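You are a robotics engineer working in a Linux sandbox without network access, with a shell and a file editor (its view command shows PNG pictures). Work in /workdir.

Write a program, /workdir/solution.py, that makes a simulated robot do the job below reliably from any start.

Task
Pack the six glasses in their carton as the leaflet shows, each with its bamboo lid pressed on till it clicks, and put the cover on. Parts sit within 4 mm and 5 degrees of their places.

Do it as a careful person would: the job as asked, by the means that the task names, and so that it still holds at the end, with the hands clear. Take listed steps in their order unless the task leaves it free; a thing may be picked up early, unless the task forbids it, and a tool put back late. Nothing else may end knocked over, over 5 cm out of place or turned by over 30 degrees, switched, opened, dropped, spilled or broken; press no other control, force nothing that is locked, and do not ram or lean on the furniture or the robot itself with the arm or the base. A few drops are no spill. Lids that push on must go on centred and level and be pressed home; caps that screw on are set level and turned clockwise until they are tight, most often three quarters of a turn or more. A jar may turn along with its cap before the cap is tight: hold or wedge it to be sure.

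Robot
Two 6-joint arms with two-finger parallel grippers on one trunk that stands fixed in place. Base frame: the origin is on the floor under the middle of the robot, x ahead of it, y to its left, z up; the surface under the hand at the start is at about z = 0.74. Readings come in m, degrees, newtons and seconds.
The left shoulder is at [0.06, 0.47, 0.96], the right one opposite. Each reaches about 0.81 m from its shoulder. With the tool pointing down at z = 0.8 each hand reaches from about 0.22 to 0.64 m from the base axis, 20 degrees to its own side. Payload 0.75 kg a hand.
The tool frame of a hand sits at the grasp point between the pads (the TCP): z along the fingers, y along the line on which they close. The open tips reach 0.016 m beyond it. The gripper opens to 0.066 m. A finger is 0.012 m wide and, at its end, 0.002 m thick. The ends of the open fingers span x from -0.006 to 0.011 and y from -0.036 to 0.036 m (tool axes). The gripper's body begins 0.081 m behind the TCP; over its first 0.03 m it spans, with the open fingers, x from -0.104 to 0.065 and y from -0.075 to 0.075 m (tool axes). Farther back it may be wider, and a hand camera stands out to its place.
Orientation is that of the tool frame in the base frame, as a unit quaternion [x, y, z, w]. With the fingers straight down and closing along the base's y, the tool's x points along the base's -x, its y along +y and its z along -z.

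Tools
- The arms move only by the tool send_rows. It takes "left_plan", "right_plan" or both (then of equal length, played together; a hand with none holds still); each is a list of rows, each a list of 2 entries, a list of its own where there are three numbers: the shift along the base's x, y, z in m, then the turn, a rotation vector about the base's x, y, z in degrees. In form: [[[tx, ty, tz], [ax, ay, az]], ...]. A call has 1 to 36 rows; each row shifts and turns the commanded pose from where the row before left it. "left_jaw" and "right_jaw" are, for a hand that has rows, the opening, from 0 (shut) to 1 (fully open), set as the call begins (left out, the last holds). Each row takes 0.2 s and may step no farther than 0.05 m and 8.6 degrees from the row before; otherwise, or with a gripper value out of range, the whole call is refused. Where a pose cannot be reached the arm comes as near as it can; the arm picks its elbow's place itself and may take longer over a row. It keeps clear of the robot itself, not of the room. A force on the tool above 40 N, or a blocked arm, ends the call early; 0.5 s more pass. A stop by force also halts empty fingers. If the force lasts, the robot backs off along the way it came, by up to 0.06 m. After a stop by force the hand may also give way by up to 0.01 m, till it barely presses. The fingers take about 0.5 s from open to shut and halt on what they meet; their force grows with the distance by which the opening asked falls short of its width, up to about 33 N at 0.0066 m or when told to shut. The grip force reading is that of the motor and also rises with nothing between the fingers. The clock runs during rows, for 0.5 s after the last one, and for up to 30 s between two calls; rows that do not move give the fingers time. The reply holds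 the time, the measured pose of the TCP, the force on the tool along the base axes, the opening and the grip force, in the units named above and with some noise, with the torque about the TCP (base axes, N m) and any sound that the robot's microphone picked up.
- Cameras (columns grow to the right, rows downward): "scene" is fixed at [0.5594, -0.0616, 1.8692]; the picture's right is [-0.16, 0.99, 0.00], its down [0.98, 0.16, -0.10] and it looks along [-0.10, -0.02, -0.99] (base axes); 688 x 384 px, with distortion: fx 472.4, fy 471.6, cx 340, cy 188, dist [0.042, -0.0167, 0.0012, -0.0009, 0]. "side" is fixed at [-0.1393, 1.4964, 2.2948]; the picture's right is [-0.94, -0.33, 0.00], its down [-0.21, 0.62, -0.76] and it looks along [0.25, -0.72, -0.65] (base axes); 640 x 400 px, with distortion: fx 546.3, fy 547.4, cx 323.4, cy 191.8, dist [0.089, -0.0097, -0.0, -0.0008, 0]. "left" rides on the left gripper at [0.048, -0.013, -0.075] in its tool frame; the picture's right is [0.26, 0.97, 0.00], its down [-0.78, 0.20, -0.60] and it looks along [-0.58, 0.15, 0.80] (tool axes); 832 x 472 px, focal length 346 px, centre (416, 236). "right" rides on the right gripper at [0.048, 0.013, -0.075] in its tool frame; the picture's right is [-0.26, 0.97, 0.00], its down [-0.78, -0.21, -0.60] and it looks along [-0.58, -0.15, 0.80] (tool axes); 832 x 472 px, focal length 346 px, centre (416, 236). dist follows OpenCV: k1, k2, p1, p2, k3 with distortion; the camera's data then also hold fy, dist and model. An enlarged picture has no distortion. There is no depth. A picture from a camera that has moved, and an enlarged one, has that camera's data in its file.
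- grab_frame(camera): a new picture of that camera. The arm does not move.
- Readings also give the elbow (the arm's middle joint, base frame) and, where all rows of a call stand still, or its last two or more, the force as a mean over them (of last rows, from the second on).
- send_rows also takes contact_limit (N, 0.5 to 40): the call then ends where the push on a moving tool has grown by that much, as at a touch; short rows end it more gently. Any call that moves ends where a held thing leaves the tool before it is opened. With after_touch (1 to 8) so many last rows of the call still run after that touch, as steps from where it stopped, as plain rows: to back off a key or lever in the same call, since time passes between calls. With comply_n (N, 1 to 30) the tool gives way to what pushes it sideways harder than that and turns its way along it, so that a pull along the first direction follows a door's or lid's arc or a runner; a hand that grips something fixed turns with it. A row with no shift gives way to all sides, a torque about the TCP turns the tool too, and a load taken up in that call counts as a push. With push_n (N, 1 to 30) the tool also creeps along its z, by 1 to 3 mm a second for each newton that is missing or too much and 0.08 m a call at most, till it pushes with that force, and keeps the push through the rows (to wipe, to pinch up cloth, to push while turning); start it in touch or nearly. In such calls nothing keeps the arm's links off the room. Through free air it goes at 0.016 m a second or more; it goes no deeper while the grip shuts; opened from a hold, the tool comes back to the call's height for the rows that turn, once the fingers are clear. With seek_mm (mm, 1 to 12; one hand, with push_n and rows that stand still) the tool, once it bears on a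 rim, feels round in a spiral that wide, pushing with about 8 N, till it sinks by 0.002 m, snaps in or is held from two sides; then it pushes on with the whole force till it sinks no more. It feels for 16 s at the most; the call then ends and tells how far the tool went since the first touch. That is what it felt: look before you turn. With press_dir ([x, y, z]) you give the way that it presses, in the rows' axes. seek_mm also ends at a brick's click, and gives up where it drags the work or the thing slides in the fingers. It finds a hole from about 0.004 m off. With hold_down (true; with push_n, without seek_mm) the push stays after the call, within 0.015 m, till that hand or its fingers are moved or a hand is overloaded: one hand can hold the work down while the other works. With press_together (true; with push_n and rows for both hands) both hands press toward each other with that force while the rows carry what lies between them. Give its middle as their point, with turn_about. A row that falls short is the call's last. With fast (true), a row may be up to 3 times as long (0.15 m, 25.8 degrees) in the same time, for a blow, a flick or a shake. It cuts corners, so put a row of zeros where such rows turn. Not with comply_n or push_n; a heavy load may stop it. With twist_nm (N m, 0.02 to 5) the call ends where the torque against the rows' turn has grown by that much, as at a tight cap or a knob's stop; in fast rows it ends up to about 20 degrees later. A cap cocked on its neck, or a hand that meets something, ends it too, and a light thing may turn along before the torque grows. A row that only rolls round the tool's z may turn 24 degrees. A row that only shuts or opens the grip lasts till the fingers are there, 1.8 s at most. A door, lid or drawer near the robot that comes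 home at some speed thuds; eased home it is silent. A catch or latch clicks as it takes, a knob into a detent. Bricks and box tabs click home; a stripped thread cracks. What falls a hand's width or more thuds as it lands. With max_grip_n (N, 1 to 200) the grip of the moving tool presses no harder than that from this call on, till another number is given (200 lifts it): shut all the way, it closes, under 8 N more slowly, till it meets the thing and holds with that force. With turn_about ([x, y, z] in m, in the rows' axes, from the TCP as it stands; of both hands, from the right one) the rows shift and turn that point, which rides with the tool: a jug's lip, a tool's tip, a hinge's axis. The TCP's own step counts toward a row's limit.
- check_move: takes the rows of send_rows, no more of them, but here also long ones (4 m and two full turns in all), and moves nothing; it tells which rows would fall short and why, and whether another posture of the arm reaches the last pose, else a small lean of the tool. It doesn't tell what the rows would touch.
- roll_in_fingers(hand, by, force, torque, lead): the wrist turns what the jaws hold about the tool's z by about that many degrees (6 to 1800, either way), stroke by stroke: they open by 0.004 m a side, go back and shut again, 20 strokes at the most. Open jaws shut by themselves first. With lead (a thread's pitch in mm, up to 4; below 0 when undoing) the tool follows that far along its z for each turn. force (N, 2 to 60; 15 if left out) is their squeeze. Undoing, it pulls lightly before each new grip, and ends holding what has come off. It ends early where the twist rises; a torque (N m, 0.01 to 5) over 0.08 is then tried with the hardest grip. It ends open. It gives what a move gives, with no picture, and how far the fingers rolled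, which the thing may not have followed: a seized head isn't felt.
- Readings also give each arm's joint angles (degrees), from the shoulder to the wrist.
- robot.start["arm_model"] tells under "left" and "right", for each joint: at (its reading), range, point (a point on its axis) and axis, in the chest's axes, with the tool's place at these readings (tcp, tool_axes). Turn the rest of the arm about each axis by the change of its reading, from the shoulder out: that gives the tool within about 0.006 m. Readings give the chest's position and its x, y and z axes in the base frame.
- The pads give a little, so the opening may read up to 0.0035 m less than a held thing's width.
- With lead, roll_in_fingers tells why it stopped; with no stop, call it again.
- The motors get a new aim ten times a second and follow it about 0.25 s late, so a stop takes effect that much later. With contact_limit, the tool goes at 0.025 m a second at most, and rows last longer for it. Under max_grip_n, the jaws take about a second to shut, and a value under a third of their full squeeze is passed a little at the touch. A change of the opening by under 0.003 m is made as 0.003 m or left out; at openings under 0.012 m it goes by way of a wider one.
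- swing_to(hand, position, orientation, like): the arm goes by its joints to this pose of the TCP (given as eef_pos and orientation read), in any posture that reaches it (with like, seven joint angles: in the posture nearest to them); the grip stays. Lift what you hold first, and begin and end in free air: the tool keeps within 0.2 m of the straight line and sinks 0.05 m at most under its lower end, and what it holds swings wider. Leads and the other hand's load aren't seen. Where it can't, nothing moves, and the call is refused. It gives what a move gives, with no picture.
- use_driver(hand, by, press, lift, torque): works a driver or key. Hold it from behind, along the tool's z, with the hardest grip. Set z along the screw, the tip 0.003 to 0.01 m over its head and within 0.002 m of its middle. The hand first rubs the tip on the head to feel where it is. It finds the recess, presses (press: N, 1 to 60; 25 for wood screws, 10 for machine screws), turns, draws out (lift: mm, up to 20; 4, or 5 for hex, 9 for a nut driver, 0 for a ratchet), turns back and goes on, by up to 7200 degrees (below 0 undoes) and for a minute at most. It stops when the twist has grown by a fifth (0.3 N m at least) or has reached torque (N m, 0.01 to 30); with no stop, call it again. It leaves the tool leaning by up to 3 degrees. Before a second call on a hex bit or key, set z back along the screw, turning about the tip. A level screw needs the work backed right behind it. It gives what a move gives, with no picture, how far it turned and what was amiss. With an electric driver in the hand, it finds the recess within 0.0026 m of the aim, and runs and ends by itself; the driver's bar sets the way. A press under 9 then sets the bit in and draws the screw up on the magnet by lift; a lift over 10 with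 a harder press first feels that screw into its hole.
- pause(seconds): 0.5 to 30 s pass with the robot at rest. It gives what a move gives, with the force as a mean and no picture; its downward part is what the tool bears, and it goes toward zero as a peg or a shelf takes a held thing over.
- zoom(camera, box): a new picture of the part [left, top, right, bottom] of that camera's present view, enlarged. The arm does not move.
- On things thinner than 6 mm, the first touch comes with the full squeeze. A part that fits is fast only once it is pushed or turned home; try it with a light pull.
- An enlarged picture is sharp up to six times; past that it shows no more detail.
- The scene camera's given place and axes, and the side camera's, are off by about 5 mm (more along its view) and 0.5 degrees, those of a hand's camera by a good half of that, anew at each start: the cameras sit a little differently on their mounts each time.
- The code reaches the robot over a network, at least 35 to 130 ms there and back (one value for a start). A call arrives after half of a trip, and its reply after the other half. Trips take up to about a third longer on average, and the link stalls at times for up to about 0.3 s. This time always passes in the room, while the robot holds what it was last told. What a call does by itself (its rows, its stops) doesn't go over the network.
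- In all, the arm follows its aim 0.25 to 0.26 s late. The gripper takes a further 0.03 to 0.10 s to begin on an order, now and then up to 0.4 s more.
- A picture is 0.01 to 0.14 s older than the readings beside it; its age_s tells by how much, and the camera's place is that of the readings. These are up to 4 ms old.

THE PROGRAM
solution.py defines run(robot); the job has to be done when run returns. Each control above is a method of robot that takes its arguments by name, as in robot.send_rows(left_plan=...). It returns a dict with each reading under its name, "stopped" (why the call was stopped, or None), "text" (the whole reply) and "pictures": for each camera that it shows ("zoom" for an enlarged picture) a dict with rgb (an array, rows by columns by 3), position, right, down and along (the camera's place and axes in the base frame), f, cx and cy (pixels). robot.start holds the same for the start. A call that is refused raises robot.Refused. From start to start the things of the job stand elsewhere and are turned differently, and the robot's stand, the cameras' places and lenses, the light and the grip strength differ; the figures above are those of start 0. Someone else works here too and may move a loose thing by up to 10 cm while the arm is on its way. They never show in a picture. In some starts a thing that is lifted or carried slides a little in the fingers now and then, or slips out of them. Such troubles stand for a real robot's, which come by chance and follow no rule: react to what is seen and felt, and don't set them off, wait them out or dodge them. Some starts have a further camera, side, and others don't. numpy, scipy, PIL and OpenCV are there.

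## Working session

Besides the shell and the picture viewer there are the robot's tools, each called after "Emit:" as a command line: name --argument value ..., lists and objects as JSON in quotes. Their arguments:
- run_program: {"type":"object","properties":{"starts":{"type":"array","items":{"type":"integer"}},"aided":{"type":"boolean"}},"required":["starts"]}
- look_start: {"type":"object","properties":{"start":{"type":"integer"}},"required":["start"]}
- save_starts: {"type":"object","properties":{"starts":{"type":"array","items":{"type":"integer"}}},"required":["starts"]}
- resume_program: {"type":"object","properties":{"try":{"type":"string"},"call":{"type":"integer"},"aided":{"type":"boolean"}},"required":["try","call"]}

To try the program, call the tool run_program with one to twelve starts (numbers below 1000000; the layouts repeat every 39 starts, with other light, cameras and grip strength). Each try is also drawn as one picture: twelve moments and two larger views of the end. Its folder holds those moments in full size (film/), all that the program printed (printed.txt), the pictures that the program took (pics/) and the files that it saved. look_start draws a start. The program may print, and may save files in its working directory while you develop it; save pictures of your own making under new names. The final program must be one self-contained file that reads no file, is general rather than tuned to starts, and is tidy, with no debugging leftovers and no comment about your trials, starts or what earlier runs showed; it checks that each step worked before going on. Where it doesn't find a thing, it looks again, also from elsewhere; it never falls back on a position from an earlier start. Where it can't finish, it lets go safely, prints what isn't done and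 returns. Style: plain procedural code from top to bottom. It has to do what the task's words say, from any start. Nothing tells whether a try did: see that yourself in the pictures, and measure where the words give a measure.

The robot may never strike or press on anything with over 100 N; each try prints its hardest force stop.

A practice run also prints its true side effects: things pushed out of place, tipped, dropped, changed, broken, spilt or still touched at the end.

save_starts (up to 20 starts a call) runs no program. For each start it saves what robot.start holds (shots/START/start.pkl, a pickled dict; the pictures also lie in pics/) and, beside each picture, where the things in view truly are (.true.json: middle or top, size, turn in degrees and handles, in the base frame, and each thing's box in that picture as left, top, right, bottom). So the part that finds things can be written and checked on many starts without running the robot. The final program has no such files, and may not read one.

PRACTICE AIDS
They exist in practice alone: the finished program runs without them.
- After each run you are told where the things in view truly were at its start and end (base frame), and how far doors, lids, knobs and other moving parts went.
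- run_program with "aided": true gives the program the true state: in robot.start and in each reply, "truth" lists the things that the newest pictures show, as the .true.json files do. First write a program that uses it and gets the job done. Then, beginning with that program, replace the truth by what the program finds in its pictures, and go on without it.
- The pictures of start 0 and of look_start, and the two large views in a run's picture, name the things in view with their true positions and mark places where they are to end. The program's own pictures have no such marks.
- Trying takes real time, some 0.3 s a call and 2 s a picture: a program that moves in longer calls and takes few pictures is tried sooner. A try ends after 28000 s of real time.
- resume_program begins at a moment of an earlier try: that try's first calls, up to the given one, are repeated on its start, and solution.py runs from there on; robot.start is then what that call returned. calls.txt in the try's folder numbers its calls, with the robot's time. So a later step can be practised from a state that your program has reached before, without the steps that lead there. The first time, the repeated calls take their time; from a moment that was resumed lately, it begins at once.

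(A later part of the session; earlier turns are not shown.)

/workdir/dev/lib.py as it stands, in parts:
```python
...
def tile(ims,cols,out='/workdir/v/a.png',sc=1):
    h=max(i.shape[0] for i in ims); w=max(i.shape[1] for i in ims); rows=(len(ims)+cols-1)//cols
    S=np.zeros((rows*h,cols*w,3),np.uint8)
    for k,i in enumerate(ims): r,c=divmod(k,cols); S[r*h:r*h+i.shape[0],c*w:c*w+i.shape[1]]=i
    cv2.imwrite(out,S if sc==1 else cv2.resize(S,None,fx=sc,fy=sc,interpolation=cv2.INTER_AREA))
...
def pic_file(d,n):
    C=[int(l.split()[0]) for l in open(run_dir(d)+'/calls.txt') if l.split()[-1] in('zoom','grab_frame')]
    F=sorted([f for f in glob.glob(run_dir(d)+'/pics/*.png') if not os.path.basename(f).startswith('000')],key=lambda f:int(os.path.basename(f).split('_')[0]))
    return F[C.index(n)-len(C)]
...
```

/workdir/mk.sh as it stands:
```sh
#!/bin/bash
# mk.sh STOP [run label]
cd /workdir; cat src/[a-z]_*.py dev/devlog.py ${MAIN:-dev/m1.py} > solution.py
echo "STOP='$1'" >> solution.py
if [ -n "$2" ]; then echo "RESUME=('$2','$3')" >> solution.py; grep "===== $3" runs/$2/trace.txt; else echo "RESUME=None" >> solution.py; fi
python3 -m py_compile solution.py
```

```bash
cd /workdir; cat src/g_plan.py; cat dev/m1.py; cat dev/lib.py | head -80
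```

```text
# ---------------------------------------------------------------- planning

JOINT_LOW = np.array([-170, -100, 22, -110, 12, -170])
JOINT_HIGH = np.array([170, 68, 170, 110, 122, 170])
LONGEST = 0.602                         # from shoulder to wrist, with the elbow still a little bent
BACK_OFF = 0.07                         # from this far back along the fingers a grip is approached
ALL_ROUND = range(-180, 180, 15)
LENGTHWISE = (0, 180)
FREE_STANDING = ("glass", "fallen glass", "lid", "cover")


def grips(points, yaws, width, tilts=range(0, 70, 10), rolls=(0,)):
    """Tool poses in a thing's frame, the pads at these points (in mm), each with its slant and the width gripped."""
    return [(pose(turn(np.radians([roll, 0, 0])), np.array(point) * MM) @ tool_pose((0, 0, 0), yaw, tilt)
             @ pose(position=-PAD), np.hypot(tilt, roll), width)
            for point, tilt, yaw, roll in product(points, tilts, yaws, rolls)]


# grips; squeeze in N; heights in mm at which the thing meets a rim on its way down into its place
HANDLING = {
    "carton": dict(grips=grips([(x, 63, 68) for x in (-45, 0, 35)], LENGTHWISE, 30)
                   + grips([(0, -78.75, 48)], LENGTHWISE, 7.5)
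                   + grips([(-96.75, 14, 48), (96.75, 14, 48)], (90, 270), 7.5), squeeze=12, rims=()),
    "long divider": dict(grips=grips([(0, 0, 64)], LENGTHWISE, 3), squeeze=25, rims=(74, 51)),
    "short divider": dict(grips=grips([(-24, 0, 65), (24, 0, 65)], LENGTHWISE, 3), squeeze=25, rims=(80, 26)),
    "straw box": dict(grips=grips([(0, 0, 90)], LENGTHWISE, 20), squeeze=10, rims=(74,)),
    "brush tube": dict(grips=grips([(0, 0, 102)], ALL_ROUND, 21), squeeze=8, rims=(74,)),
    "glass": dict(grips=grips([(0, 0, 93)], ALL_ROUND, 56), squeeze=28, rims=(75, 69, 35)),
    "fallen glass": dict(grips=grips([(5, 0, 28), (25, 0, 28)], LENGTHWISE, 56,
                                     tilts=range(-50, 60, 10), rolls=range(-24, 25, 12)), squeeze=28, rims=()),
    "lid": dict(grips=grips([(0, 0, 12)], ALL_ROUND, 55), squeeze=16, rims=(9,)),
    "cover": dict(grips=grips([(0, 0, 93)], LENGTHWISE, 16), squeeze=25, rims=(70, 23)),
}


def ease(hand, tool):
    """Degrees left to the nearest joint limit or stretched posture; a step that has failed may go a bit farther."""
    joints = joints_for(hand, tool)
    return np.minimum(joints - JOINT_LOW, JOINT_HIGH - joints).min() + 1.2 * STATE["failures"]


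def pulled_in(hand, tool):
    """The pose, drawn a little toward the shoulder where the arm would be too stretched."""
    wrist = tool[:3, 3] - HAND * tool[:3, 2] - shoulder(hand)
    stretch = np.linalg.norm(wrist)
    return pose(tool[:3, :3], tool[:3, 3] - np.clip(stretch - LONGEST, 0, 0.025) * wrist / stretch)


def backed(tool, distance=BACK_OFF):
    return tool @ pose(position=(0, 0, -distance))


def held_by(hand):
    return next((name for name, thing in THINGS.items() if thing["parent"] == hand and thing["kind"] in KINDS), None)


def local_pose(name):
    """The pose of a thing in the hand that holds it or the thing that it sits in."""
    return THINGS[name]["base"] @ offset(THINGS[name]["slot"])


def obstacles(ignore):
    """Bounding boxes and face planes, in the base frame, of all that could be in the way."""
    boxes, planes = [], []
    for frame, body in bodies(ignore):
        corners, normals = apply(frame, body["corners"]), body["planes"][:, :3] @ frame[:3, :3].T
        boxes.append([corners.min(0), corners.max(0)])
        planes.append(np.c_[normals, body["planes"][:, 3] - normals @ frame[:3, 3]])
    return np.array(boxes), planes


def clearance(points, scene, enough=0.03):
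    """How far the points are from the obstacles, up to enough; negative inside one."""
    boxes, planes = scene
    close = ((boxes[:, 0] < points.max(0) + enough) & (boxes[:, 1] > points.min(0) - enough)).all(1)
    for index in np.flatnonzero(close):
        near = points[((points > boxes[index, 0] - enough) & (points < boxes[index, 1] + enough)).all(1)]
        if len(near):
            enough = min(enough, (near @ planes[index][:, :3].T + planes[index][:, 3]).max(1).min())
    return enough


def lowest_way(hand, start, goal, points, scene, rise=0.0, drop=0.0):
    """Poses that go up by rise or more, across, and down to drop above the goal; None if there are none.

    The points ride with the tool and keep clear of the obstacles while it goes across.
    """
    for margin, step in ((0.02, 0.028), (0.008, 0.012)):
        for level in np.arange(min(start[2, 3] + rise, goal[2, 3] + drop), 1.2, 0.015):
            up, over = (pulled_in(hand, raised(end, gain)) if gain > 0 else end for end, gain in
                        ((start, max(rise, level - start[2, 3])), (goal, max(drop, level - goal[2, 3]))))
            across = arc(hand, up, over, step)
            across[:-1] = [pulled_in(hand, tool) for tool in across[:-1]]
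            if (min(ease(hand, tool) for tool in [up] + across) > min(0, ease(hand, start)) - 4
                    and all(clearance(apply(tool, points), scene, margin) >= margin for tool in [up] + across)):
                return (line(start, up, 0.018) * int(up[2, 3] > start[2, 3] + 0.001) + across
                        + line(over, raised(goal, drop), 0.018) * int(over[2, 3] > goal[2, 3] + drop + 0.001))
    return None


def merit(hand, tool, opening, lift, scene):
    """How well a hand reaches a pose and can rise from it by lift, and how much room it has there; good above zero."""
    slack = min(ease(hand, tool), ease(hand, backed(tool)), ease(hand, raised(tool, lift - 0.02)) + 2,
                ease(hand, pulled_in(hand, raised(tool, lift))) + 4) / 20
    if slack <= 0:
        return slack
    space = (clearance(apply(tool, gripper_shape(opening)["points"]), scene, 0.012) - MM) / 0.008
    return min(slack, space, 1) * (1 + 0.1 * min(slack, 2) + 0.1 * space)


def plan_move(name, targets, parent=None):
    """The best hand, grip and target for carrying a thing to one of the targets, or None.

    The targets are poses in the frame of parent, each with a bonus. After failures, other grips get their turn.
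    """
    handling, frame = HANDLING[THINGS[name]["kind"]], place(name)
    drop = max(handling["rims"], default=0) * MM * bool(parent) + 0.025
    base = place(parent) if parent else np.eye(4)
    scene, itself = obstacles({name, *SIDE}), obstacles(set(THINGS) - {name})
    options, leaving = [], {}
    for hand, (grip, tilt, width) in product(SIDE, handling["grips"]):
        wide, narrow = min(width + 16, 66), min(width + 6, 66)
        taking = merit(hand, frame @ grip, wide, 0.04, scene)
        if taking <= 0 or clearance(apply(frame @ grip, gripper_shape(wide)["points"]), itself) < 0.003:
            continue
        whim = 0.2 * STATE["failures"] * STATE["random"].random()
        for target, bonus in targets:
            tool = base @ target @ grip
            key = (hand, narrow, *tool.round(5).flat)
            if key not in leaving:
                leaving[key] = merit(hand, tool, narrow, drop, scene)
            if leaving[key] > 0:
                score = min(taking, leaving[key]) + 0.2 * (taking + leaving[key]) - (tilt / 55) ** 2 + bonus
                options.append((score + whim, dict(
                    hand=hand, grip=grip, tilt=tilt, width=width * MM, wide=wide * MM, narrow=narrow * MM,
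                    parent=parent, target=target, drop=drop, aim=np.zeros(2))))
    for score, plan in sorted(options, key=lambda option: -option[0])[:12]:
        grip = plan["grip"]
        points = np.vstack([gripper_shape(plan["width"] / MM)["points"],
                            apply(inverse(grip), THINGS[name]["shape"]["points"])])
        if lowest_way(plan["hand"], frame @ grip, base @ plan["target"] @ grip, points, scene, 0.035, drop):
            trace("plan", name, plan["hand"], "tilt", plan["tilt"], "score %.2f" % score,  # DEV
                  "yaw %.0f" % (heading((frame @ plan["grip"])[:3, 1]) - 90),  # DEV
                  "to %.0f" % (heading((base @ plan["target"] @ plan["grip"])[:3, 1]) - 90))  # DEV
            return plan
    return None


def alike(kind, target, bonus=0.0):
    """The poses in which a thing of this kind looks as it does at the target."""
    return [(target @ pose(about_z(angle)), bonus) for angle in np.arange(0, 360, KINDS[kind]["period"] or 15)]


def view_pose(hand, point, yaw, tilt, distance):
    """The tool pose in which the hand's camera sees the point at this distance between the open fingers."""
    seen = THINGS[hand + " camera"]["base"][:3, 3] + distance * np.array([-0.44, 0, 0.9])
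    return tool_pose(point, yaw, tilt) @ pose(position=-seen * [1, 0, 1])


def best_view(hand, point, yaw, tilt, distance):
    """The free and reachable view of the point that is most like the one asked for."""
    scene = obstacles({hand})
    changes = [(a, b, c) for a in range(-4, 5) for b in range(-2, 4) for c in range(4)]
    for a, b, c in sorted(changes, key=np.linalg.norm):
        tool = view_pose(hand, point, yaw + 15 * a, tilt + 10 * b, distance + 0.04 * c)
        if ease(hand, tool) > 5 and clearance(apply(tool, gripper_shape(66)["points"]), scene, 0.05) >= 0.05:
            return tool
    raise Mishap("no free place from which to look")


def packing_place():
    """Where both hands reach into the carton: between the trays at their near ends, the pockets to the right."""
    trays = sorted(names_of("tray"), key=lambda tray: place(tray)[1, 3])
    inner = []
    for tray, side in zip(trays, (1, -1)):
        corners = footprint(tray)[:, 0] * MM
        inner.append(corners[np.argmax(corners @ [-1, side])])
    ahead = np.mean([(heading(place(tray)[:3, 0]) + 45) % 90 - 45 for tray in trays])
    middle = pose(about_z(ahead + 180), [*np.mean(inner, 0), TABLE_Z]) @ pose(position=(-0.095, 0, 0))
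    leeway = max(0, np.linalg.norm(inner[0] - inner[1]) / 2 - 0.105)
    return middle @ pose(position=(0, np.clip(middle[1, 3] - 0.01, -leeway, leeway), 0))


def grown(outline, own):
    """An outline, widened to where the middle of a thing with the outline own would be as it touches it."""
    return cv2.convexHull((outline - own[:, 0]).reshape(-1, 2))


def free_spots(name, posture):
    """The best few places within easy reach for a thing in this posture. Between the things there is table for sure."""
    frame, own = place(name), footprint(name, posture)
    corners = cv2.approxPolyDP(own, 3, True)[:, 0] * MM
    trays = [footprint(tray) for tray in names_of("tray")]
    others = [footprint(other) for other in loose_things(("leaflet", *HANDLING)) if other != name]
    area = cv2.convexHull(np.vstack(trays + others + [footprint(name)]))
    keep_off = [(grown(other, own), 0.008) for other in others + STATE["holders"]]
    keep_off.append((grown(footprint("carton", packing_place()), own), 0.03))
    grounds = [(tray, keep_off) for tray in trays] + [(area, keep_off + [(grown(tray, own), 0) for tray in trays])]
    spots = []
    for spot in np.mgrid[0.2:0.8:0.015, -0.7:0.7:0.015].reshape(2, -1).T:
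        space = max(min(*(depth_in(ground, spot + corner) for corner in corners),
                        *(-depth_in(outline, spot) - extra for outline, extra in taken)) for ground, taken in grounds)
        stretch = np.linalg.norm(shoulder("left" if frame[1, 3] > 0 else "right")[:2] - spot)
        way = np.linalg.norm(frame[:2, 3] - spot)
        if space > 0.012 and way > 0.025:
            spots.append((min(space, 0.035) - 0.02 * way - 0.15 * abs(stretch - 0.42), tuple(spot)))
    chosen = []
    for _, spot in sorted(spots, reverse=True):
        if len(chosen) < 10 and all(np.hypot(*np.subtract(spot, other)) > 0.03 for other in chosen):
            chosen.append(spot)
    return [standing(name, pose(position=(*spot, 0))) for spot in chosen]


def in_the_way(name, targets, parent):
    """A loose neighbour without which there would be a grip for a thing, or None."""
    own = footprint(name, pose(place(name)[:3, :3]))
    for other in loose_things(FREE_STANDING):
        if other != name and depth_in(grown(footprint(other), own), place(name)[:2, 3]) > -0.04:
            THINGS[other]["known"] = False
            plan = plan_move(name, targets, parent)
            THINGS[other]["known"] = True
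            if plan:
                return other
    return None
def run(robot):
    robot=Counting(robot)
    steps=[('calibrate',lambda:[persist(calibrate,h) for h in SIDE]),('carton',lambda:persist(bring_carton))]
    labels=['long','short0','short1','straw','tube']+[f'{k}{i}' for k in('glass','lid') for i in range(6)]+['cover']
    steps+=[(l,lambda p=p:persist(pack,*p)) for l,p in zip(labels,PACKING)]+[('park',lambda:0)]
    if RESUME:
        n,snap_,lens=pickle.load(open(f'/workdir/runs/{RESUME[0]}/ck_{RESUME[1]}.pkl','rb')); robot.n=n; STATE['robot']=robot; restore(snap_,lens); load_first(FIRST if 'FIRST' in globals() else RESUME[0])
        steps=steps[[l for l,_ in steps].index(RESUME[1].rstrip('_')):]
    else:
        start_filter(robot); start_servo()
    try:
        try:
            for label,step in steps:
                checkpoint(label)
                if label==STOP: return
                step()
            print('DONE')
        except Unfinished as e: print('UNFINISHED',label,e); trace('UNFINISHED',e)
        clear_hands()
    finally: save(); print('cpu %.0f'%time.process_time(),'calls',robot.n)
import glob,pickle,sys,time,types,os
for f in sorted(glob.glob('/workdir/src/[a-z]_*.py')): exec(compile(open(f).read(),f,'exec'))
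np.set_printoptions(precision=3,suppress=True,linewidth=190)
def load(d): return pickle.load(open(d+'/log.pkl','rb'))
KN={'six-cell carton':'carton','carton cover':'cover','small can glass':'glass','small bamboo lid':'lid'}
def true_pose(t): return pose(about_z(t['yaw']),[*t['centre'][:2],t['foot_top_z'][0]])
def from_truth(st,sig=None):
    n={}
    for t in st['truth']:
        k=KN.get(t['name'],t['name']); n[k]=n.get(k,0)+1
        add_thing(k if KINDS[k]['count']==1 else f'{k} {n[k]}',k,true_pose(t),spread((.4,.4,.05),(.02,.02,.4)) if sig is None else sig)
def draw(picture,names,sc=1,gamma=1):
    im=cv2.resize((255*(picture['rgb'][:,:,::-1]/255.)**gamma).astype(np.uint8),None,fx=sc,fy=sc,interpolation=cv2.INTER_CUBIC)
    for name in names:
        E=expected_edges(name,picture)
        if len(E['points'])==0: continue
        wh,w=seen_edges(picture,E,4); ok=(w*(np.abs(wh)<1.2)).max(1)>0.3
        for p,o,su in zip(E['pixels'],ok,E['sure']): cv2.circle(im,tuple(np.round(((p+0.5)*sc-0.5)*8).astype(int)),6,((0,255,0) if o else (0,0,255)) if su else ((255,255,0) if o else (255,0,255)),-1,cv2.LINE_AA,3)
    return im
def tile(ims,cols,out='/workdir/v/a.png',sc=1):
    h=max(i.shape[0] for i in ims); w=max(i.shape[1] for i in ims); rows=(len(ims)+cols-1)//cols
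    S=np.zeros((rows*h,cols*w,3),np.uint8)
    for k,i in enumerate(ims): r,c=divmod(k,cols); S[r*h:r*h+i.shape[0],c*w:c*w+i.shape[1]]=i
    cv2.imwrite(out,S if sc==1 else cv2.resize(S,None,fx=sc,fy=sc,interpolation=cv2.INTER_AREA))
def note(*a): pass
def trace(*a): print(*a)
_dl=open('/workdir/dev/devlog.py').read(); exec(_dl[_dl.index('def restore'):_dl.index('def save')])
def run_dir(d):
    g=glob.glob(f'/workdir/runs/{d}'); return g[0]
def get_pic(d,n,_c={}):
    if d not in _c: _c.clear(); _c[d]=load(run_dir(d))
    lens,L=_c[d]; e=[e for e in L if e[0]=='pic' and e[1]==n][0]; restore(e[3],lens); p=dict(e[2])
    p['rgb']=cv2.imdecode(p['png'],1) if p['png'] is not None else cv2.imread(pic_file(d,n))[:,:,::-1].copy()
    return p
def get_ck(d,label):
    n,snap_,lens=pickle.load(open(f'{run_dir(d)}/ck_{label}.pkl','rb')); restore(snap_,lens)
def pic_file(d,n):
    C=[int(l.split()[0]) for l in open(run_dir(d)+'/calls.txt') if l.split()[-1] in('zoom','grab_frame')]
    F=sorted([f for f in glob.glob(run_dir(d)+'/pics/*.png') if not os.path.basename(f).startswith('000')],key=lambda f:int(os.path.basename(f).split('_')[0]))
    return F[C.index(n)-len(C)]
def scatter(x,y,title='',w=400,h=300,c=None):
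    im=np.full((h,w,3),255,np.uint8); x=np.array(x,float); y=np.array(y,float)
    lo=np.array([x.min(),y.min()]); sp=np.array([np.ptp(x),np.ptp(y)])+1e-9
    f=lambda a,b:(int(10+(a-lo[0])/sp[0]*(w-20)),int(h-20-(b-lo[1])/sp[1]*(h-40)))
    cv2.line(im,f(0,lo[1]),f(0,lo[1]+sp[1]),(200,200,200)); cv2.line(im,f(lo[0],0),f(lo[0]+sp[0],0),(200,200,200))
    for i,(a,b) in enumerate(zip(x,y)): cv2.circle(im,f(a,b),2,(200,0,0) if c is None or not c[i] else (0,0,220),-1)
    cv2.putText(im,f'{title} x {lo[0]:.2f}..{lo[0]+sp[0]:.2f} y {lo[1]:.2f}..{lo[1]+sp[1]:.2f}',(3,13),0,0.45,(0,0,0)); return im
```

```bash
cd /workdir/dev; cat > t.py <<'E'
from lib import *
d='045_start1024'
ns=[623,627,631,633,634,640,641,643,644,646,647,652,653,667]
ims=[]
for n in ns:
    f=pic_file(d,n); im=cv2.imread(f); im=cv2.resize(im,(500,284)); cv2.putText(im,f'{n} {os.path.basename(f)}',(5,20),0,0.6,(0,0,255),2); ims.append(im)
tile(ims,3)
E
python3 t.py; awk '$1>=670 && $1<=700' ../runs/045_start1024/calls.txt | cut -c1-160 | tr '\n' ';'
```

```text
670 878.6 s send_rows;671 880.0 s send_rows;672 880.1 s grab_frame;673 882.8 s send_rows;674 884.2 s send_rows;675 885.6 s send_rows;676 887.0 s send_rows;677 889.4 s send_rows;678 889.5 s grab_frame;679 895.4 s send_rows;680 895.5 s grab_frame;681 895.6 s zoom;682 898.6 s send_rows;683 900.6 s send_rows;684 902.6 s send_rows;685 904.6 s send_rows;686 906.7 s send_rows;687 908.5 s send_rows;688 910.3 s send_rows;689 910.4 s grab_frame;690 910.5 s zoom;691 911.8 s send_rows;692 912.9 s send_rows;693 916.0 s send_rows;694 916.8 s send_rows;695 916.9 s zoom;696 917.0 s zoom;697 919.4 s send_rows;698 919.5 s zoom;699 926.7 s send_rows;700 931.9 s send_rows;
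```

View /workdir/v/a.png

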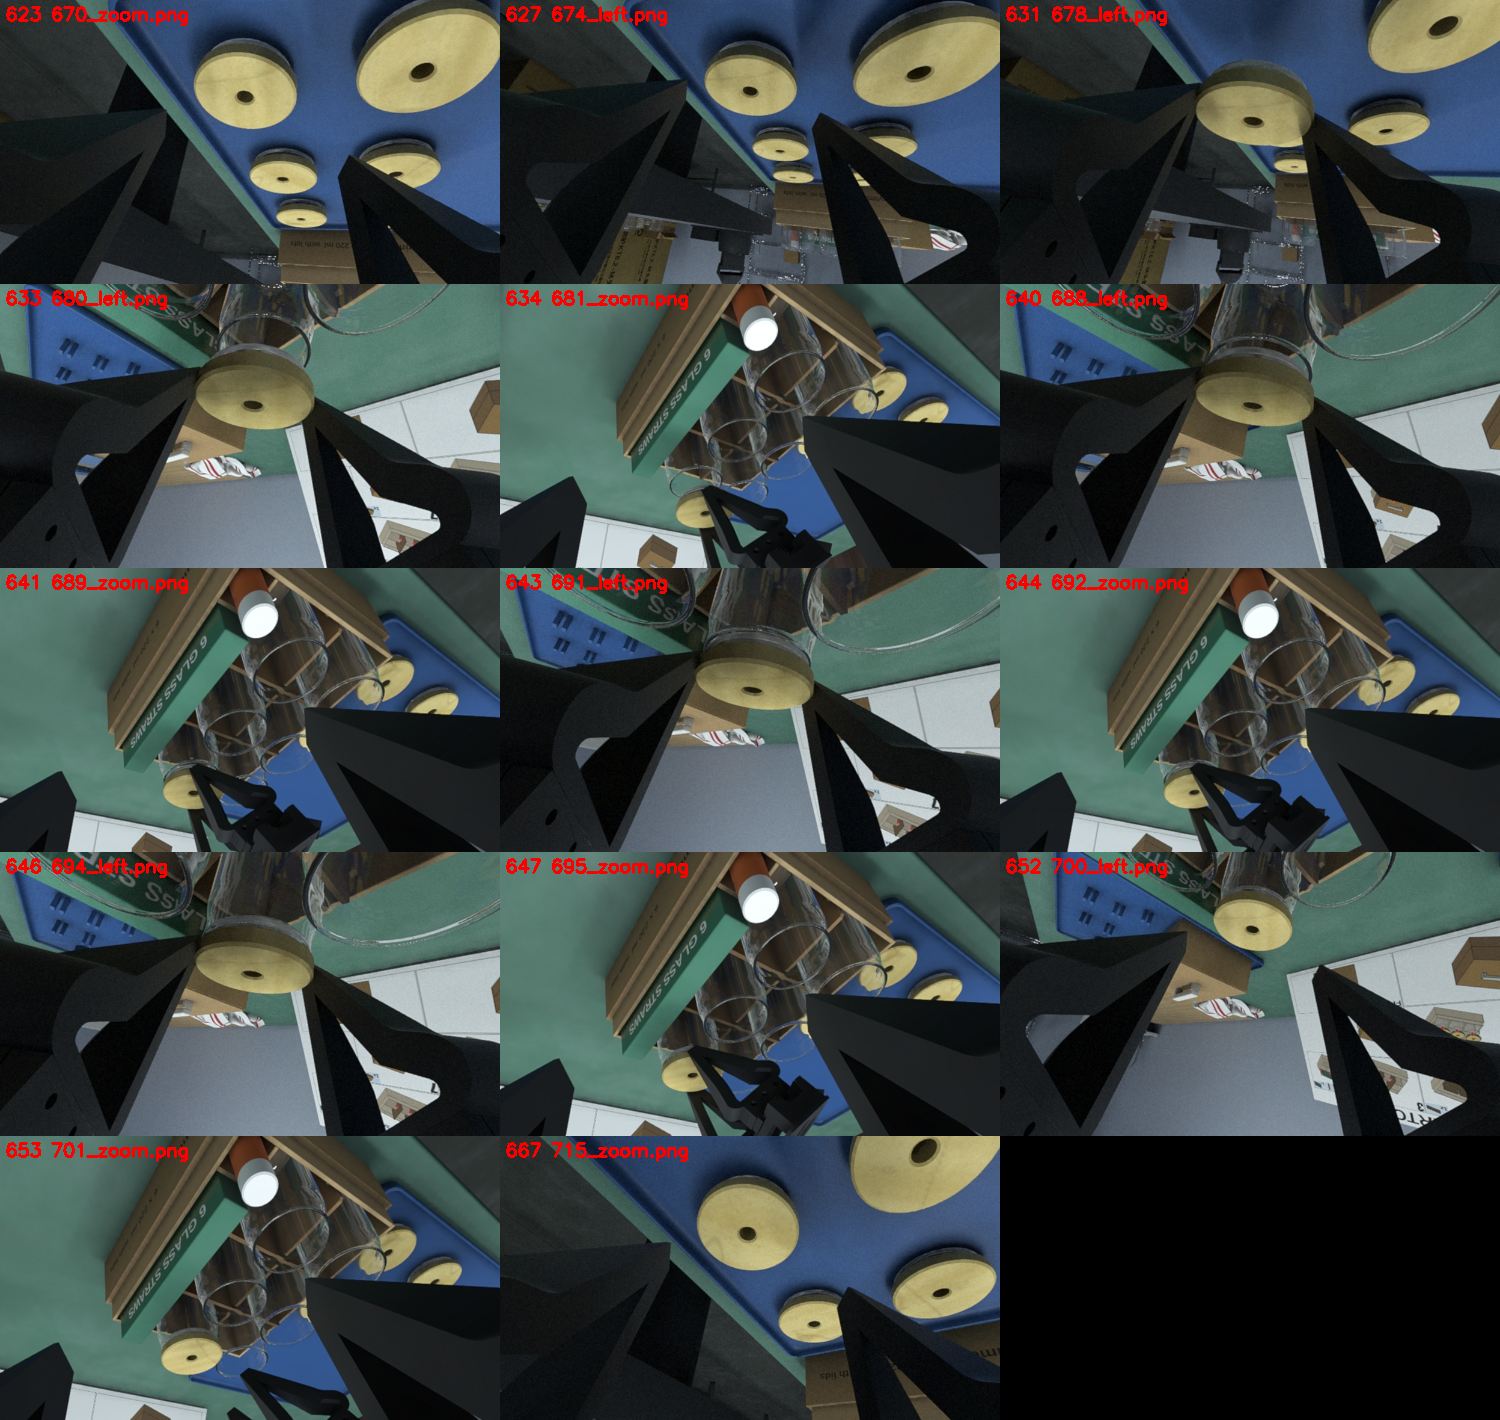

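```bash
cd /workdir/dev; cat > t.py <<'E'
from lib import *
d='045_start1024'
ns=[678,680,681,689,690,695,696,698]
ims=[]
for n in ns:
    f=pic_file(d,n); im=cv2.imread(f); im=cv2.resize(im,(750,426)); cv2.putText(im,f'{n} {os.path.basename(f)}',(5,20),0,0.6,(0,0,255),2); ims.append(im)
tile(ims,2)
E
python3 t.py
```

```text
(no output)
```

View /workdir/v/a.png

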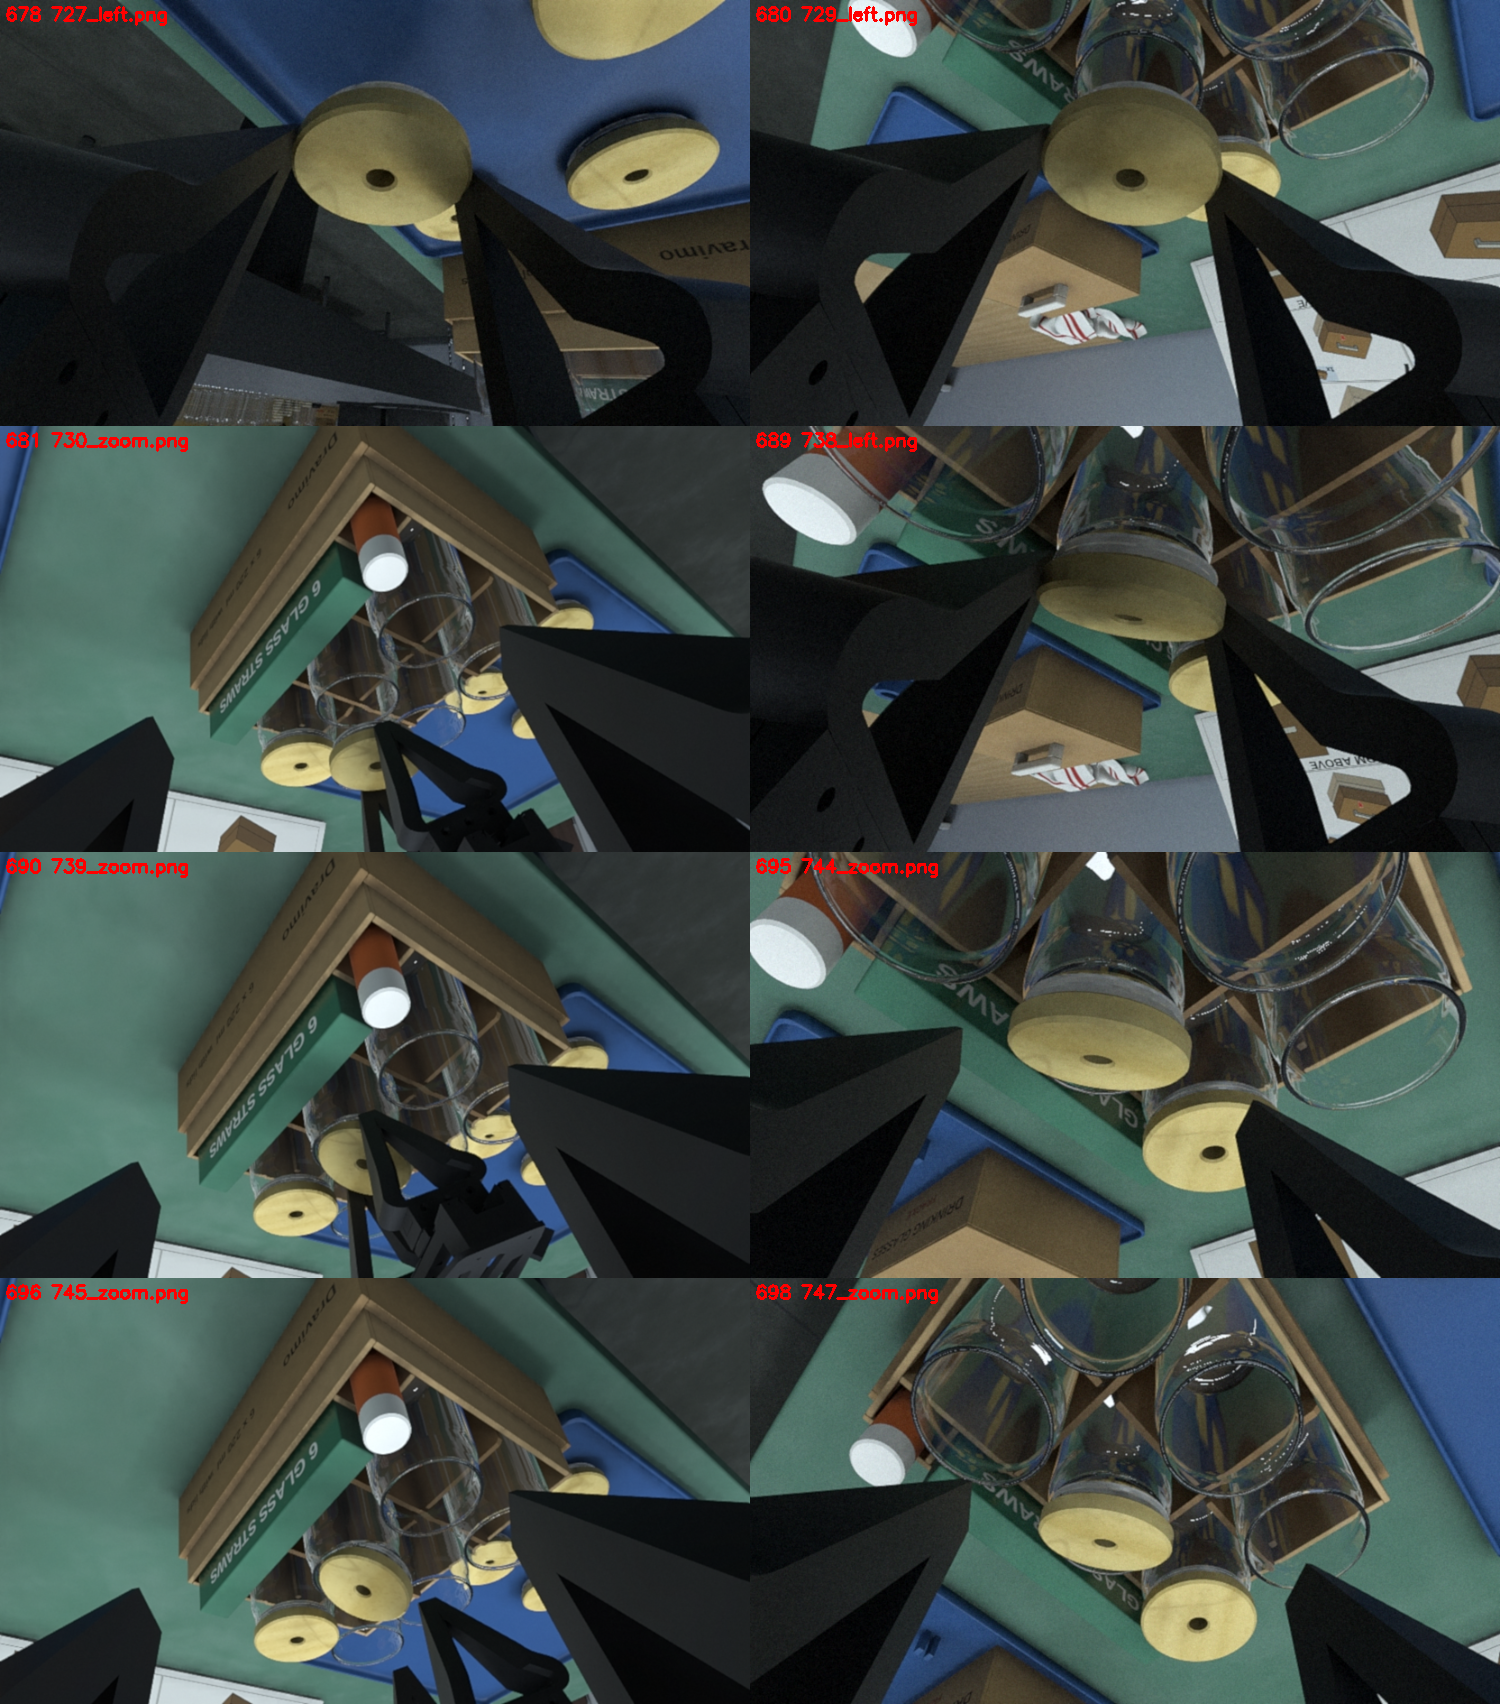

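```bash
cd /workdir; ./mk.sh lid3
```

```text
(no output)
```

Emit:
run_program --starts '[1024]'

```text
start 1024: the program ran to its end; ended at 851 s after 598 calls; force stops 0; side effects: none; picture: runs/046_start1024/film.png
truly, at the start (base frame, m): six-cell carton middle [0.568, -0.122, 0.779], turned 176.0 degrees; small can glass middle [0.518, 0.301, 0.801], turned 91.0 degrees; small can glass middle [0.52, 0.206, 0.801], turned 131.0 degrees; small can glass middle [0.521, 0.111, 0.801], turned 171.0 degrees; small can glass middle [0.604, 0.302, 0.801], turned -149.0 degrees; small can glass middle [0.621, 0.204, 0.801], turned -57.0 degrees; small can glass middle [0.607, 0.112, 0.801], turned -69.0 degrees; long divider middle [0.44, -0.392, 0.785], turned -91.0 degrees; short divider middle [0.402, -0.392, 0.785], turned -91.0 degrees; short divider middle [0.364, -0.391, 0.785], turned -91.0 degrees; straw box middle [0.563, -0.541, 0.795], turned -1.0 degrees; brush tube middle [0.403, -0.532, 0.801], turned 89.0 degrees; carton cover middle [0.565, -0.389, 0.796], turned -91.0 degrees; small bamboo lid middle [0.432, 0.299, 0.753], turned 91.0 degrees; small bamboo lid middle [0.434, 0.204, 0.753], turned 146.0 degrees; small bamboo lid middle [0.435, 0.109, 0.753], turned -159.0 degrees
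truly, at the end (base frame, m): six-cell carton middle [0.413, -0.06, 0.779], turned 169.0 degrees; small can glass middle [0.472, -0.087, 0.8], turned 112.0 degrees; small can glass middle [0.41, -0.078, 0.8], turned 60.0 degrees; small can glass middle [0.423, -0.018, 0.8], turned 160.0 degrees; small can glass middle [0.514, 0.307, 0.801], turned 151.0 degrees; small can glass middle [0.529, 0.231, 0.801], turned -87.0 degrees; small can glass middle [0.543, 0.129, 0.801], turned -69.0 degrees; long divider middle [0.416, -0.046, 0.784], turned -11.0 degrees; short divider middle [0.385, -0.041, 0.784], turned 79.0 degrees; short divider middle [0.447, -0.053, 0.784], turned 79.0 degrees; straw box middle [0.415, -0.124, 0.794], turned 170.0 degrees; brush tube middle [0.321, -0.108, 0.8], turned -87.0 degrees; carton cover middle [0.565, -0.389, 0.796], turned -91.0 degrees; small bamboo lid middle [0.432, 0.299, 0.753], turned 91.0 degrees; small bamboo lid middle [0.434, 0.204, 0.753], turned 146.0 degrees; small bamboo lid middle [0.435, 0.109, 0.753], turned -159.0 degrees
UNFINISHED glass3 no grip takes the glass 3 to its place
cpu 53 calls 598
```

```bash
cd /workdir; grep -nE "MISHAP|plan|placed|UNFIN|CHECK|ck" runs/046_start1024/trace.txt | grep -v "^.*check " | cut -c1-170 | tail -70
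```

```text
25:  39    77 plan carton right tilt 0.0 score 7.29 yaw 86 to -270
37:  59   109 placed carton off 0.4 height 0.1 lean 0.0
40:  63   109 plan long divider right tilt 0.0 score 1.75 yaw 89 to -180
60: 106   172 placed long divider off 0.6 height 0.4 lean 0.0
63: 110   172 plan short divider 2 right tilt 10.0 score 1.74 yaw -91 to 90
81: 151   236 placed short divider 2 off 0.7 height 0.6 lean 0.2
84: 155   236 plan short divider 1 right tilt 10.0 score 1.79 yaw -91 to 90
106: 202   301 placed short divider 1 off 0.6 height 0.6 lean 0.2
109: 206   301 plan straw box right tilt 0.0 score 1.77 yaw -1 to -180
125: 242   357 placed straw box off 0.4 height -0.5 lean 0.1
128: 246   357 plan brush tube right tilt 0.0 score 1.86 yaw -15 to -180
144: 283   417 placed brush tube off 2.5 height 0.9 lean 0.8
147: 287   417 plan glass 4 left tilt 40.0 score 0.66 yaw -75 to -45
169: 334   483 placed glass 4 off 1.0 height 0.4 lean 0.4
172: 338   483 plan glass 1 left tilt 30.0 score 0.69 yaw 15 to -45
204: 394   552 placed glass 1 off 0.8 height 0.4 lean 0.2
207: 398   552 plan glass 2 left tilt 20.0 score 0.86 yaw -45 to -56
231: 446   610 placed glass 2 off 3.0 height 0.4 lean 0.1
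234: 450   610 plan glass 6 left tilt 20.0 score 1.58 yaw -30 to -60
247: 470   645 placed glass 6 off 1.2 height 0.0 lean 0.1
248: 470   645 MISHAP no grip takes the glass 3 to its place
250: 475   652 plan glass 3 left tilt 30.0 score 1.47 yaw -45 to -75
262: 494   684 placed glass 3 off 1.8 height 0.0 lean 0.0
263: 494   684 MISHAP no grip takes the glass 5 to its place
265: 499   691 plan glass 5 left tilt 10.0 score 2.13 yaw -30 to -30
277: 519   722 placed glass 5 off 0.8 height 0.0 lean 0.0
278: 519   722 MISHAP no grip takes the glass 5 to its place
280: 524   729 plan glass 5 left tilt 10.0 score 2.36 yaw -15 to -75
292: 545   764 placed glass 5 off 1.1 height 0.0 lean 0.1
293: 545   764 MISHAP no grip takes the glass 3 to its place
295: 550   770 plan glass 3 left tilt 20.0 score 2.40 yaw -75 to -45
307: 572   805 placed glass 3 off 1.6 height 0.0 lean 0.1
308: 572   805 MISHAP no grip takes the glass 3 to its place
310: 577   812 plan glass 3 left tilt 20.0 score 2.54 yaw -45 to -45
322: 597   844 placed glass 3 off 1.0 height 0.1 lean 0.0
323: 597   844 MISHAP no grip takes the glass 3 to its place
324: 597   844 UNFINISHED no grip takes the glass 3 to its place
```

View /workdir/runs/046_start1024/film.png

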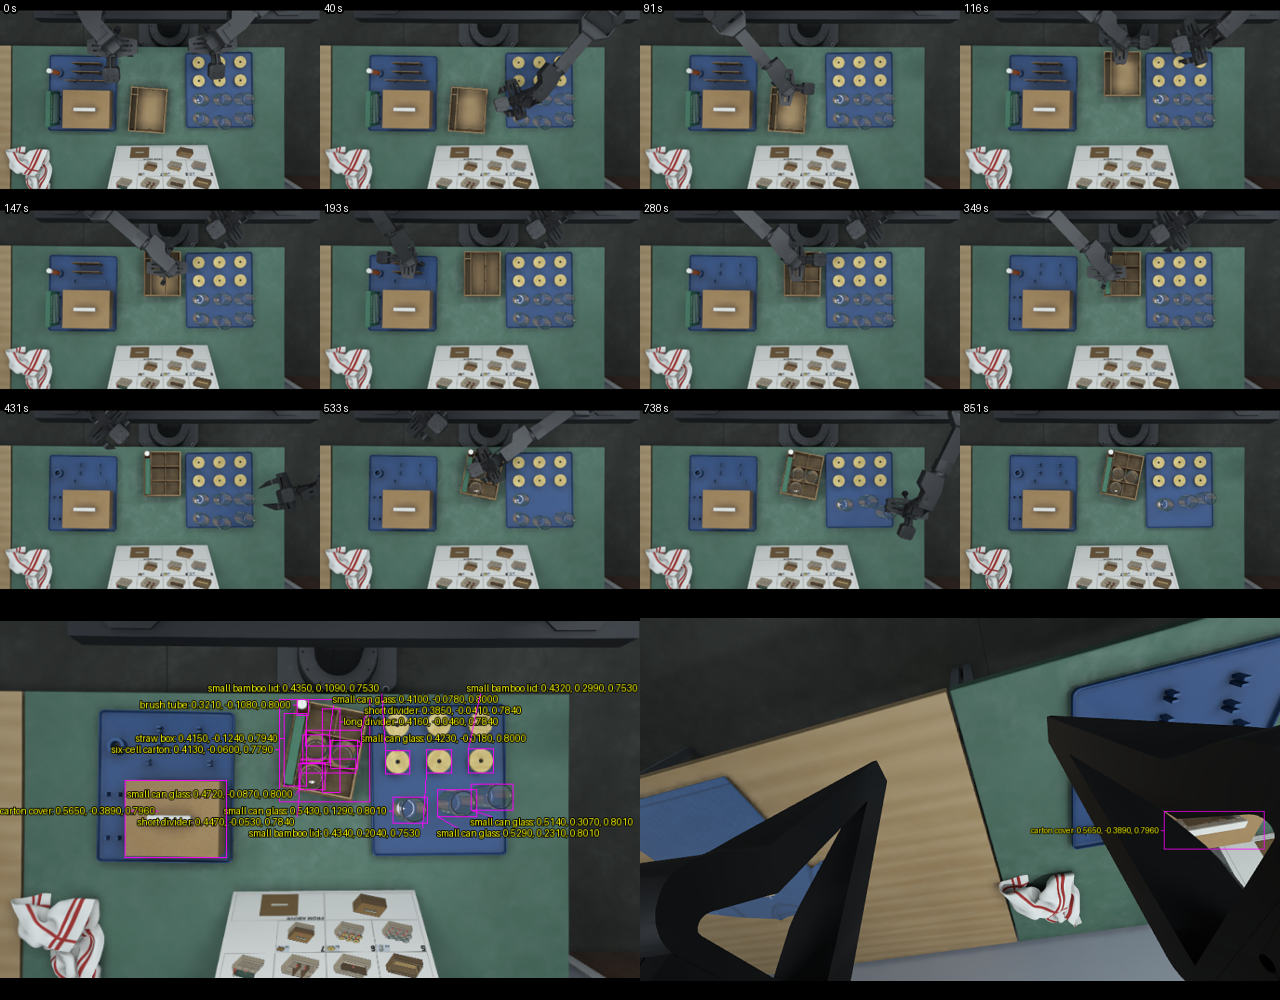

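```bash
cd /workdir; sed -n 145,233p runs/046_start1024/trace.txt | cut -c1-190
```

```text
 283   417 ===== glass0
 287   417 check can:100 cor:100 gl1:100 gl2:99 gl3:98 gl4:97 gl5:94 gl6:92 li1:100 li2:100 li3:100 li4:100 li5:99 li6:99 
 287   417 plan glass 4 left tilt 40.0 score 0.66 yaw -75 to -45
 291   431  look left glass 4:0.83
 293   433  look left glass 4:0.78
 294   436  at grip [-0.7  0.7  0. ]
 295   437  width 55.0 26.7
 297   440  look left glass 4:0.66
 300   446  look left right carton:0.98 glass 4:0.73
 300   446   off 5.8 height 98.2 lean 0.8 Fz 0.4 slip [0.76 0.11 0.01] [ 0.69 -0.05 -0.01]
 304   450  look left right carton:0.97 glass 4:0.72
 304   450   off 0.7 height 79.6 lean 0.2 Fz -1.8 slip [0.81 0.08 0.  ] [ 0.71  0.01 -0.01]
 307   452  look left right carton:0.98 glass 4:0.73
 307   452   off 2.9 height 72.6 lean 0.4 Fz -2.2 slip [ 0.87  0.05 -0.07] [ 0.72  0.09 -0.  ]
 313   458  look left right carton:0.98 glass 4:0.71
 313   458   off 1.1 height 64.2 lean 0.1 Fz -1.4 slip [ 0.88  0.04 -0.09] [0.68 0.09 0.  ]
 320   468  look left right carton:0.95 glass 4:0.74
 320   468   off 0.9 height 38.8 lean 0.2 Fz -1.0 slip [ 1.05  0.01 -0.32] [ 0.71  0.08 -0.01]
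 323   470  look left right carton:0.92 glass 4:0.74
 323   470   off 1.1 height 30.5 lean 0.3 Fz -2.3 slip [ 1.22  0.02 -0.49] [ 0.9   0.09 -0.03]
 326   477   push 1.5 [0.83 1.02] 0.2
 328   477  look left right carton:0.98 glass 4:0.69
 328   477   off 0.8 height 0.3 lean 0.3 Fz 0.2 slip [ 1.33  0.05 -0.31] [ 1.28  0.03 -0.05]
 334   483  look left right carton:0.97 glass 4:0.73
 334   483 placed glass 4 off 1.0 height 0.4 lean 0.4
 334   483 ===== glass1
 338   483 check can:97 cor:100 gl1:100 gl2:99 gl3:99 gl5:95 gl6:92 li1:99 li2:100 li3:100 li4:100 li5:100 li6:97 
 338   483 plan glass 1 left tilt 30.0 score 0.69 yaw 15 to -45
 342   492  look left glass 1:0.89
 344   494  look left glass 1:0.83
 345   497  at grip [ 1.2 -0.6 -0.2]
 346   498  width 55.4 27.2
 348   500  look left glass 1:0.73
 351   506  look left right carton:0.99 glass 1:0.74
 351   506   off 0.8 height 98.7 lean 0.1 Fz -1.3 slip [-1.19  0.01  0.48] [-0.51  0.43  0.02]
 355   510  look left right carton:0.99 glass 1:0.73
 355   510   off 0.5 height 76.4 lean 0.1 Fz -1.9 slip [-1.06  0.04  0.36] [-0.49  0.27  0.01]
 358   512  look left right carton:0.99 glass 1:0.72
 358   512   off 1.3 height 74.9 lean 0.3 Fz -0.7 slip [-0.99  0.06  0.34] [-0.47  0.14  0.01]
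 362   515  look left right carton:0.99 glass 1:0.74
 362   515   off 0.5 height 74.2 lean 0.1 Fz -0.1 slip [-0.95  0.08  0.35] [-0.48  0.03  0.01]
 365   517  look left right carton:0.98 glass 1:0.72
 365   517   off 1.2 height 65.7 lean 0.2 Fz -0.8 slip [-0.92  0.08  0.32] [-0.52  0.04  0.02]
 370   524  look left right carton:0.98 glass 1:0.70
 370   524   off 0.9 height 37.5 lean 0.1 Fz -1.0 slip [-0.77  0.1   0.29] [-0.34  0.07  0.01]
 373   526  look left right carton:0.98 glass 1:0.65
 373   526   off 3.9 height 35.4 lean 0.5 Fz 2.8 slip [-0.54  0.12  0.28] [-0.31  0.71  0.01]
 373   526   stall 2 37.5 to 28.5 reached 35.4 2.8
 377   533    shifted carton 4 0.95 > 0.09 [ 22. 289. 226. 299.]
 377   533  look left right carton:0.95 glass 1:0.73
 377   533   off 8.4 height 38.3 lean 1.6 Fz -2.1 slip [-0.64  0.17  0.19] [0.2  1.82 0.02]
 380   537  look left right carton:0.96 glass 1:0.73
 380   537   off 0.7 height 37.2 lean 0.3 Fz -1.9 slip [-0.64  0.18  0.17] [0.06 1.93 0.04]
 383   539  look left right carton:0.96 glass 1:0.72
 383   539   off 1.1 height 27.9 lean 0.2 Fz -1.3 slip [-0.7   0.19  0.19] [0.05 1.96 0.05]
 386   546   push 1.5 [0.76 0.43] 0.6
 388   546  look left right carton:0.92 glass 1:0.78
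 388   546   off 0.5 height 0.4 lean 0.2 Fz 0.6 slip [-0.53  0.19  0.2 ] [-0.08  2.25  0.06]
 394   552  look left right carton:0.97 glass 1:0.72
 394   552 placed glass 1 off 0.8 height 0.4 lean 0.2
 394   552 ===== glass2
 398   552 check can:98 cor:100 gl2:99 gl3:98 gl5:94 gl6:92 li1:100 li2:100 li3:100 li4:100 li5:100 li6:100 
 398   552 plan glass 2 left tilt 20.0 score 0.86 yaw -45 to -56
 402   559  look left glass 2:0.93
 404   562  look left glass 2:0.86
 405   564  at grip [0.2 0.3 0.4]
 406   566  width 55.0 26.5
 408   568  look left glass 2:0.83
 411   573  look left right carton:0.95 glass 2:0.76
 411   573   off 1.7 height 99.0 lean 0.3 Fz -1.6 slip [ 0.    0.1  -0.79] [ 0.61 -0.04  0.02]
 415   577  look left right carton:0.93 glass 2:0.75
 415   577   off 0.6 height 79.0 lean 0.1 Fz -0.7 slip [ 0.06  0.09 -0.91] [0.64 0.03 0.03]
 418   579  look left right carton:0.93 glass 2:0.75
 418   579   off 0.7 height 73.9 lean 0.1 Fz -1.1 slip [ 0.07  0.09 -0.94] [0.67 0.19 0.03]
 424   586  look left right carton:0.92 glass 2:0.72
 424   586   off 1.0 height 58.7 lean 0.4 Fz -0.3 slip [ 0.06  0.1  -0.84] [0.75 0.23 0.04]
 428   591  look left right carton:0.94 glass 2:0.68
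 428   591   off 0.3 height 39.3 lean 0.2 Fz -2.3 slip [ 0.17  0.09 -0.86] [0.8  0.48 0.04]
 432   594  look left right carton:0.93 glass 2:0.70
 432   594   off 0.6 height 38.7 lean 0.2 Fz -0.9 slip [ 0.32  0.08 -0.88] [0.8  0.73 0.03]
 435   596  look left right carton:0.92 glass 2:0.69
 435   596   off 0.5 height 30.1 lean 0.0 Fz -1.6 slip [ 0.27  0.1  -0.82] [0.96 0.62 0.03]
 438   603   push 1.5 [0.71 0.31] -0.3
 440   603  look left right carton:0.91 glass 2:0.77
 440   603   off 0.5 height 0.4 lean 0.1 Fz -0.3 slip [ 0.34  0.1  -1.12] [1.07 0.72 0.02]
 446   610  look left right carton:0.95 glass 2:0.76
 446   610 placed glass 2 off 3.0 height 0.4 lean 0.1
 446   610 ===== glass3
 450   610 check can:97 cor:100 gl3:98 gl5:94 gl6:92 li1:100 li2:100 li3:100 li4:100 li5:99 li6:100 
```

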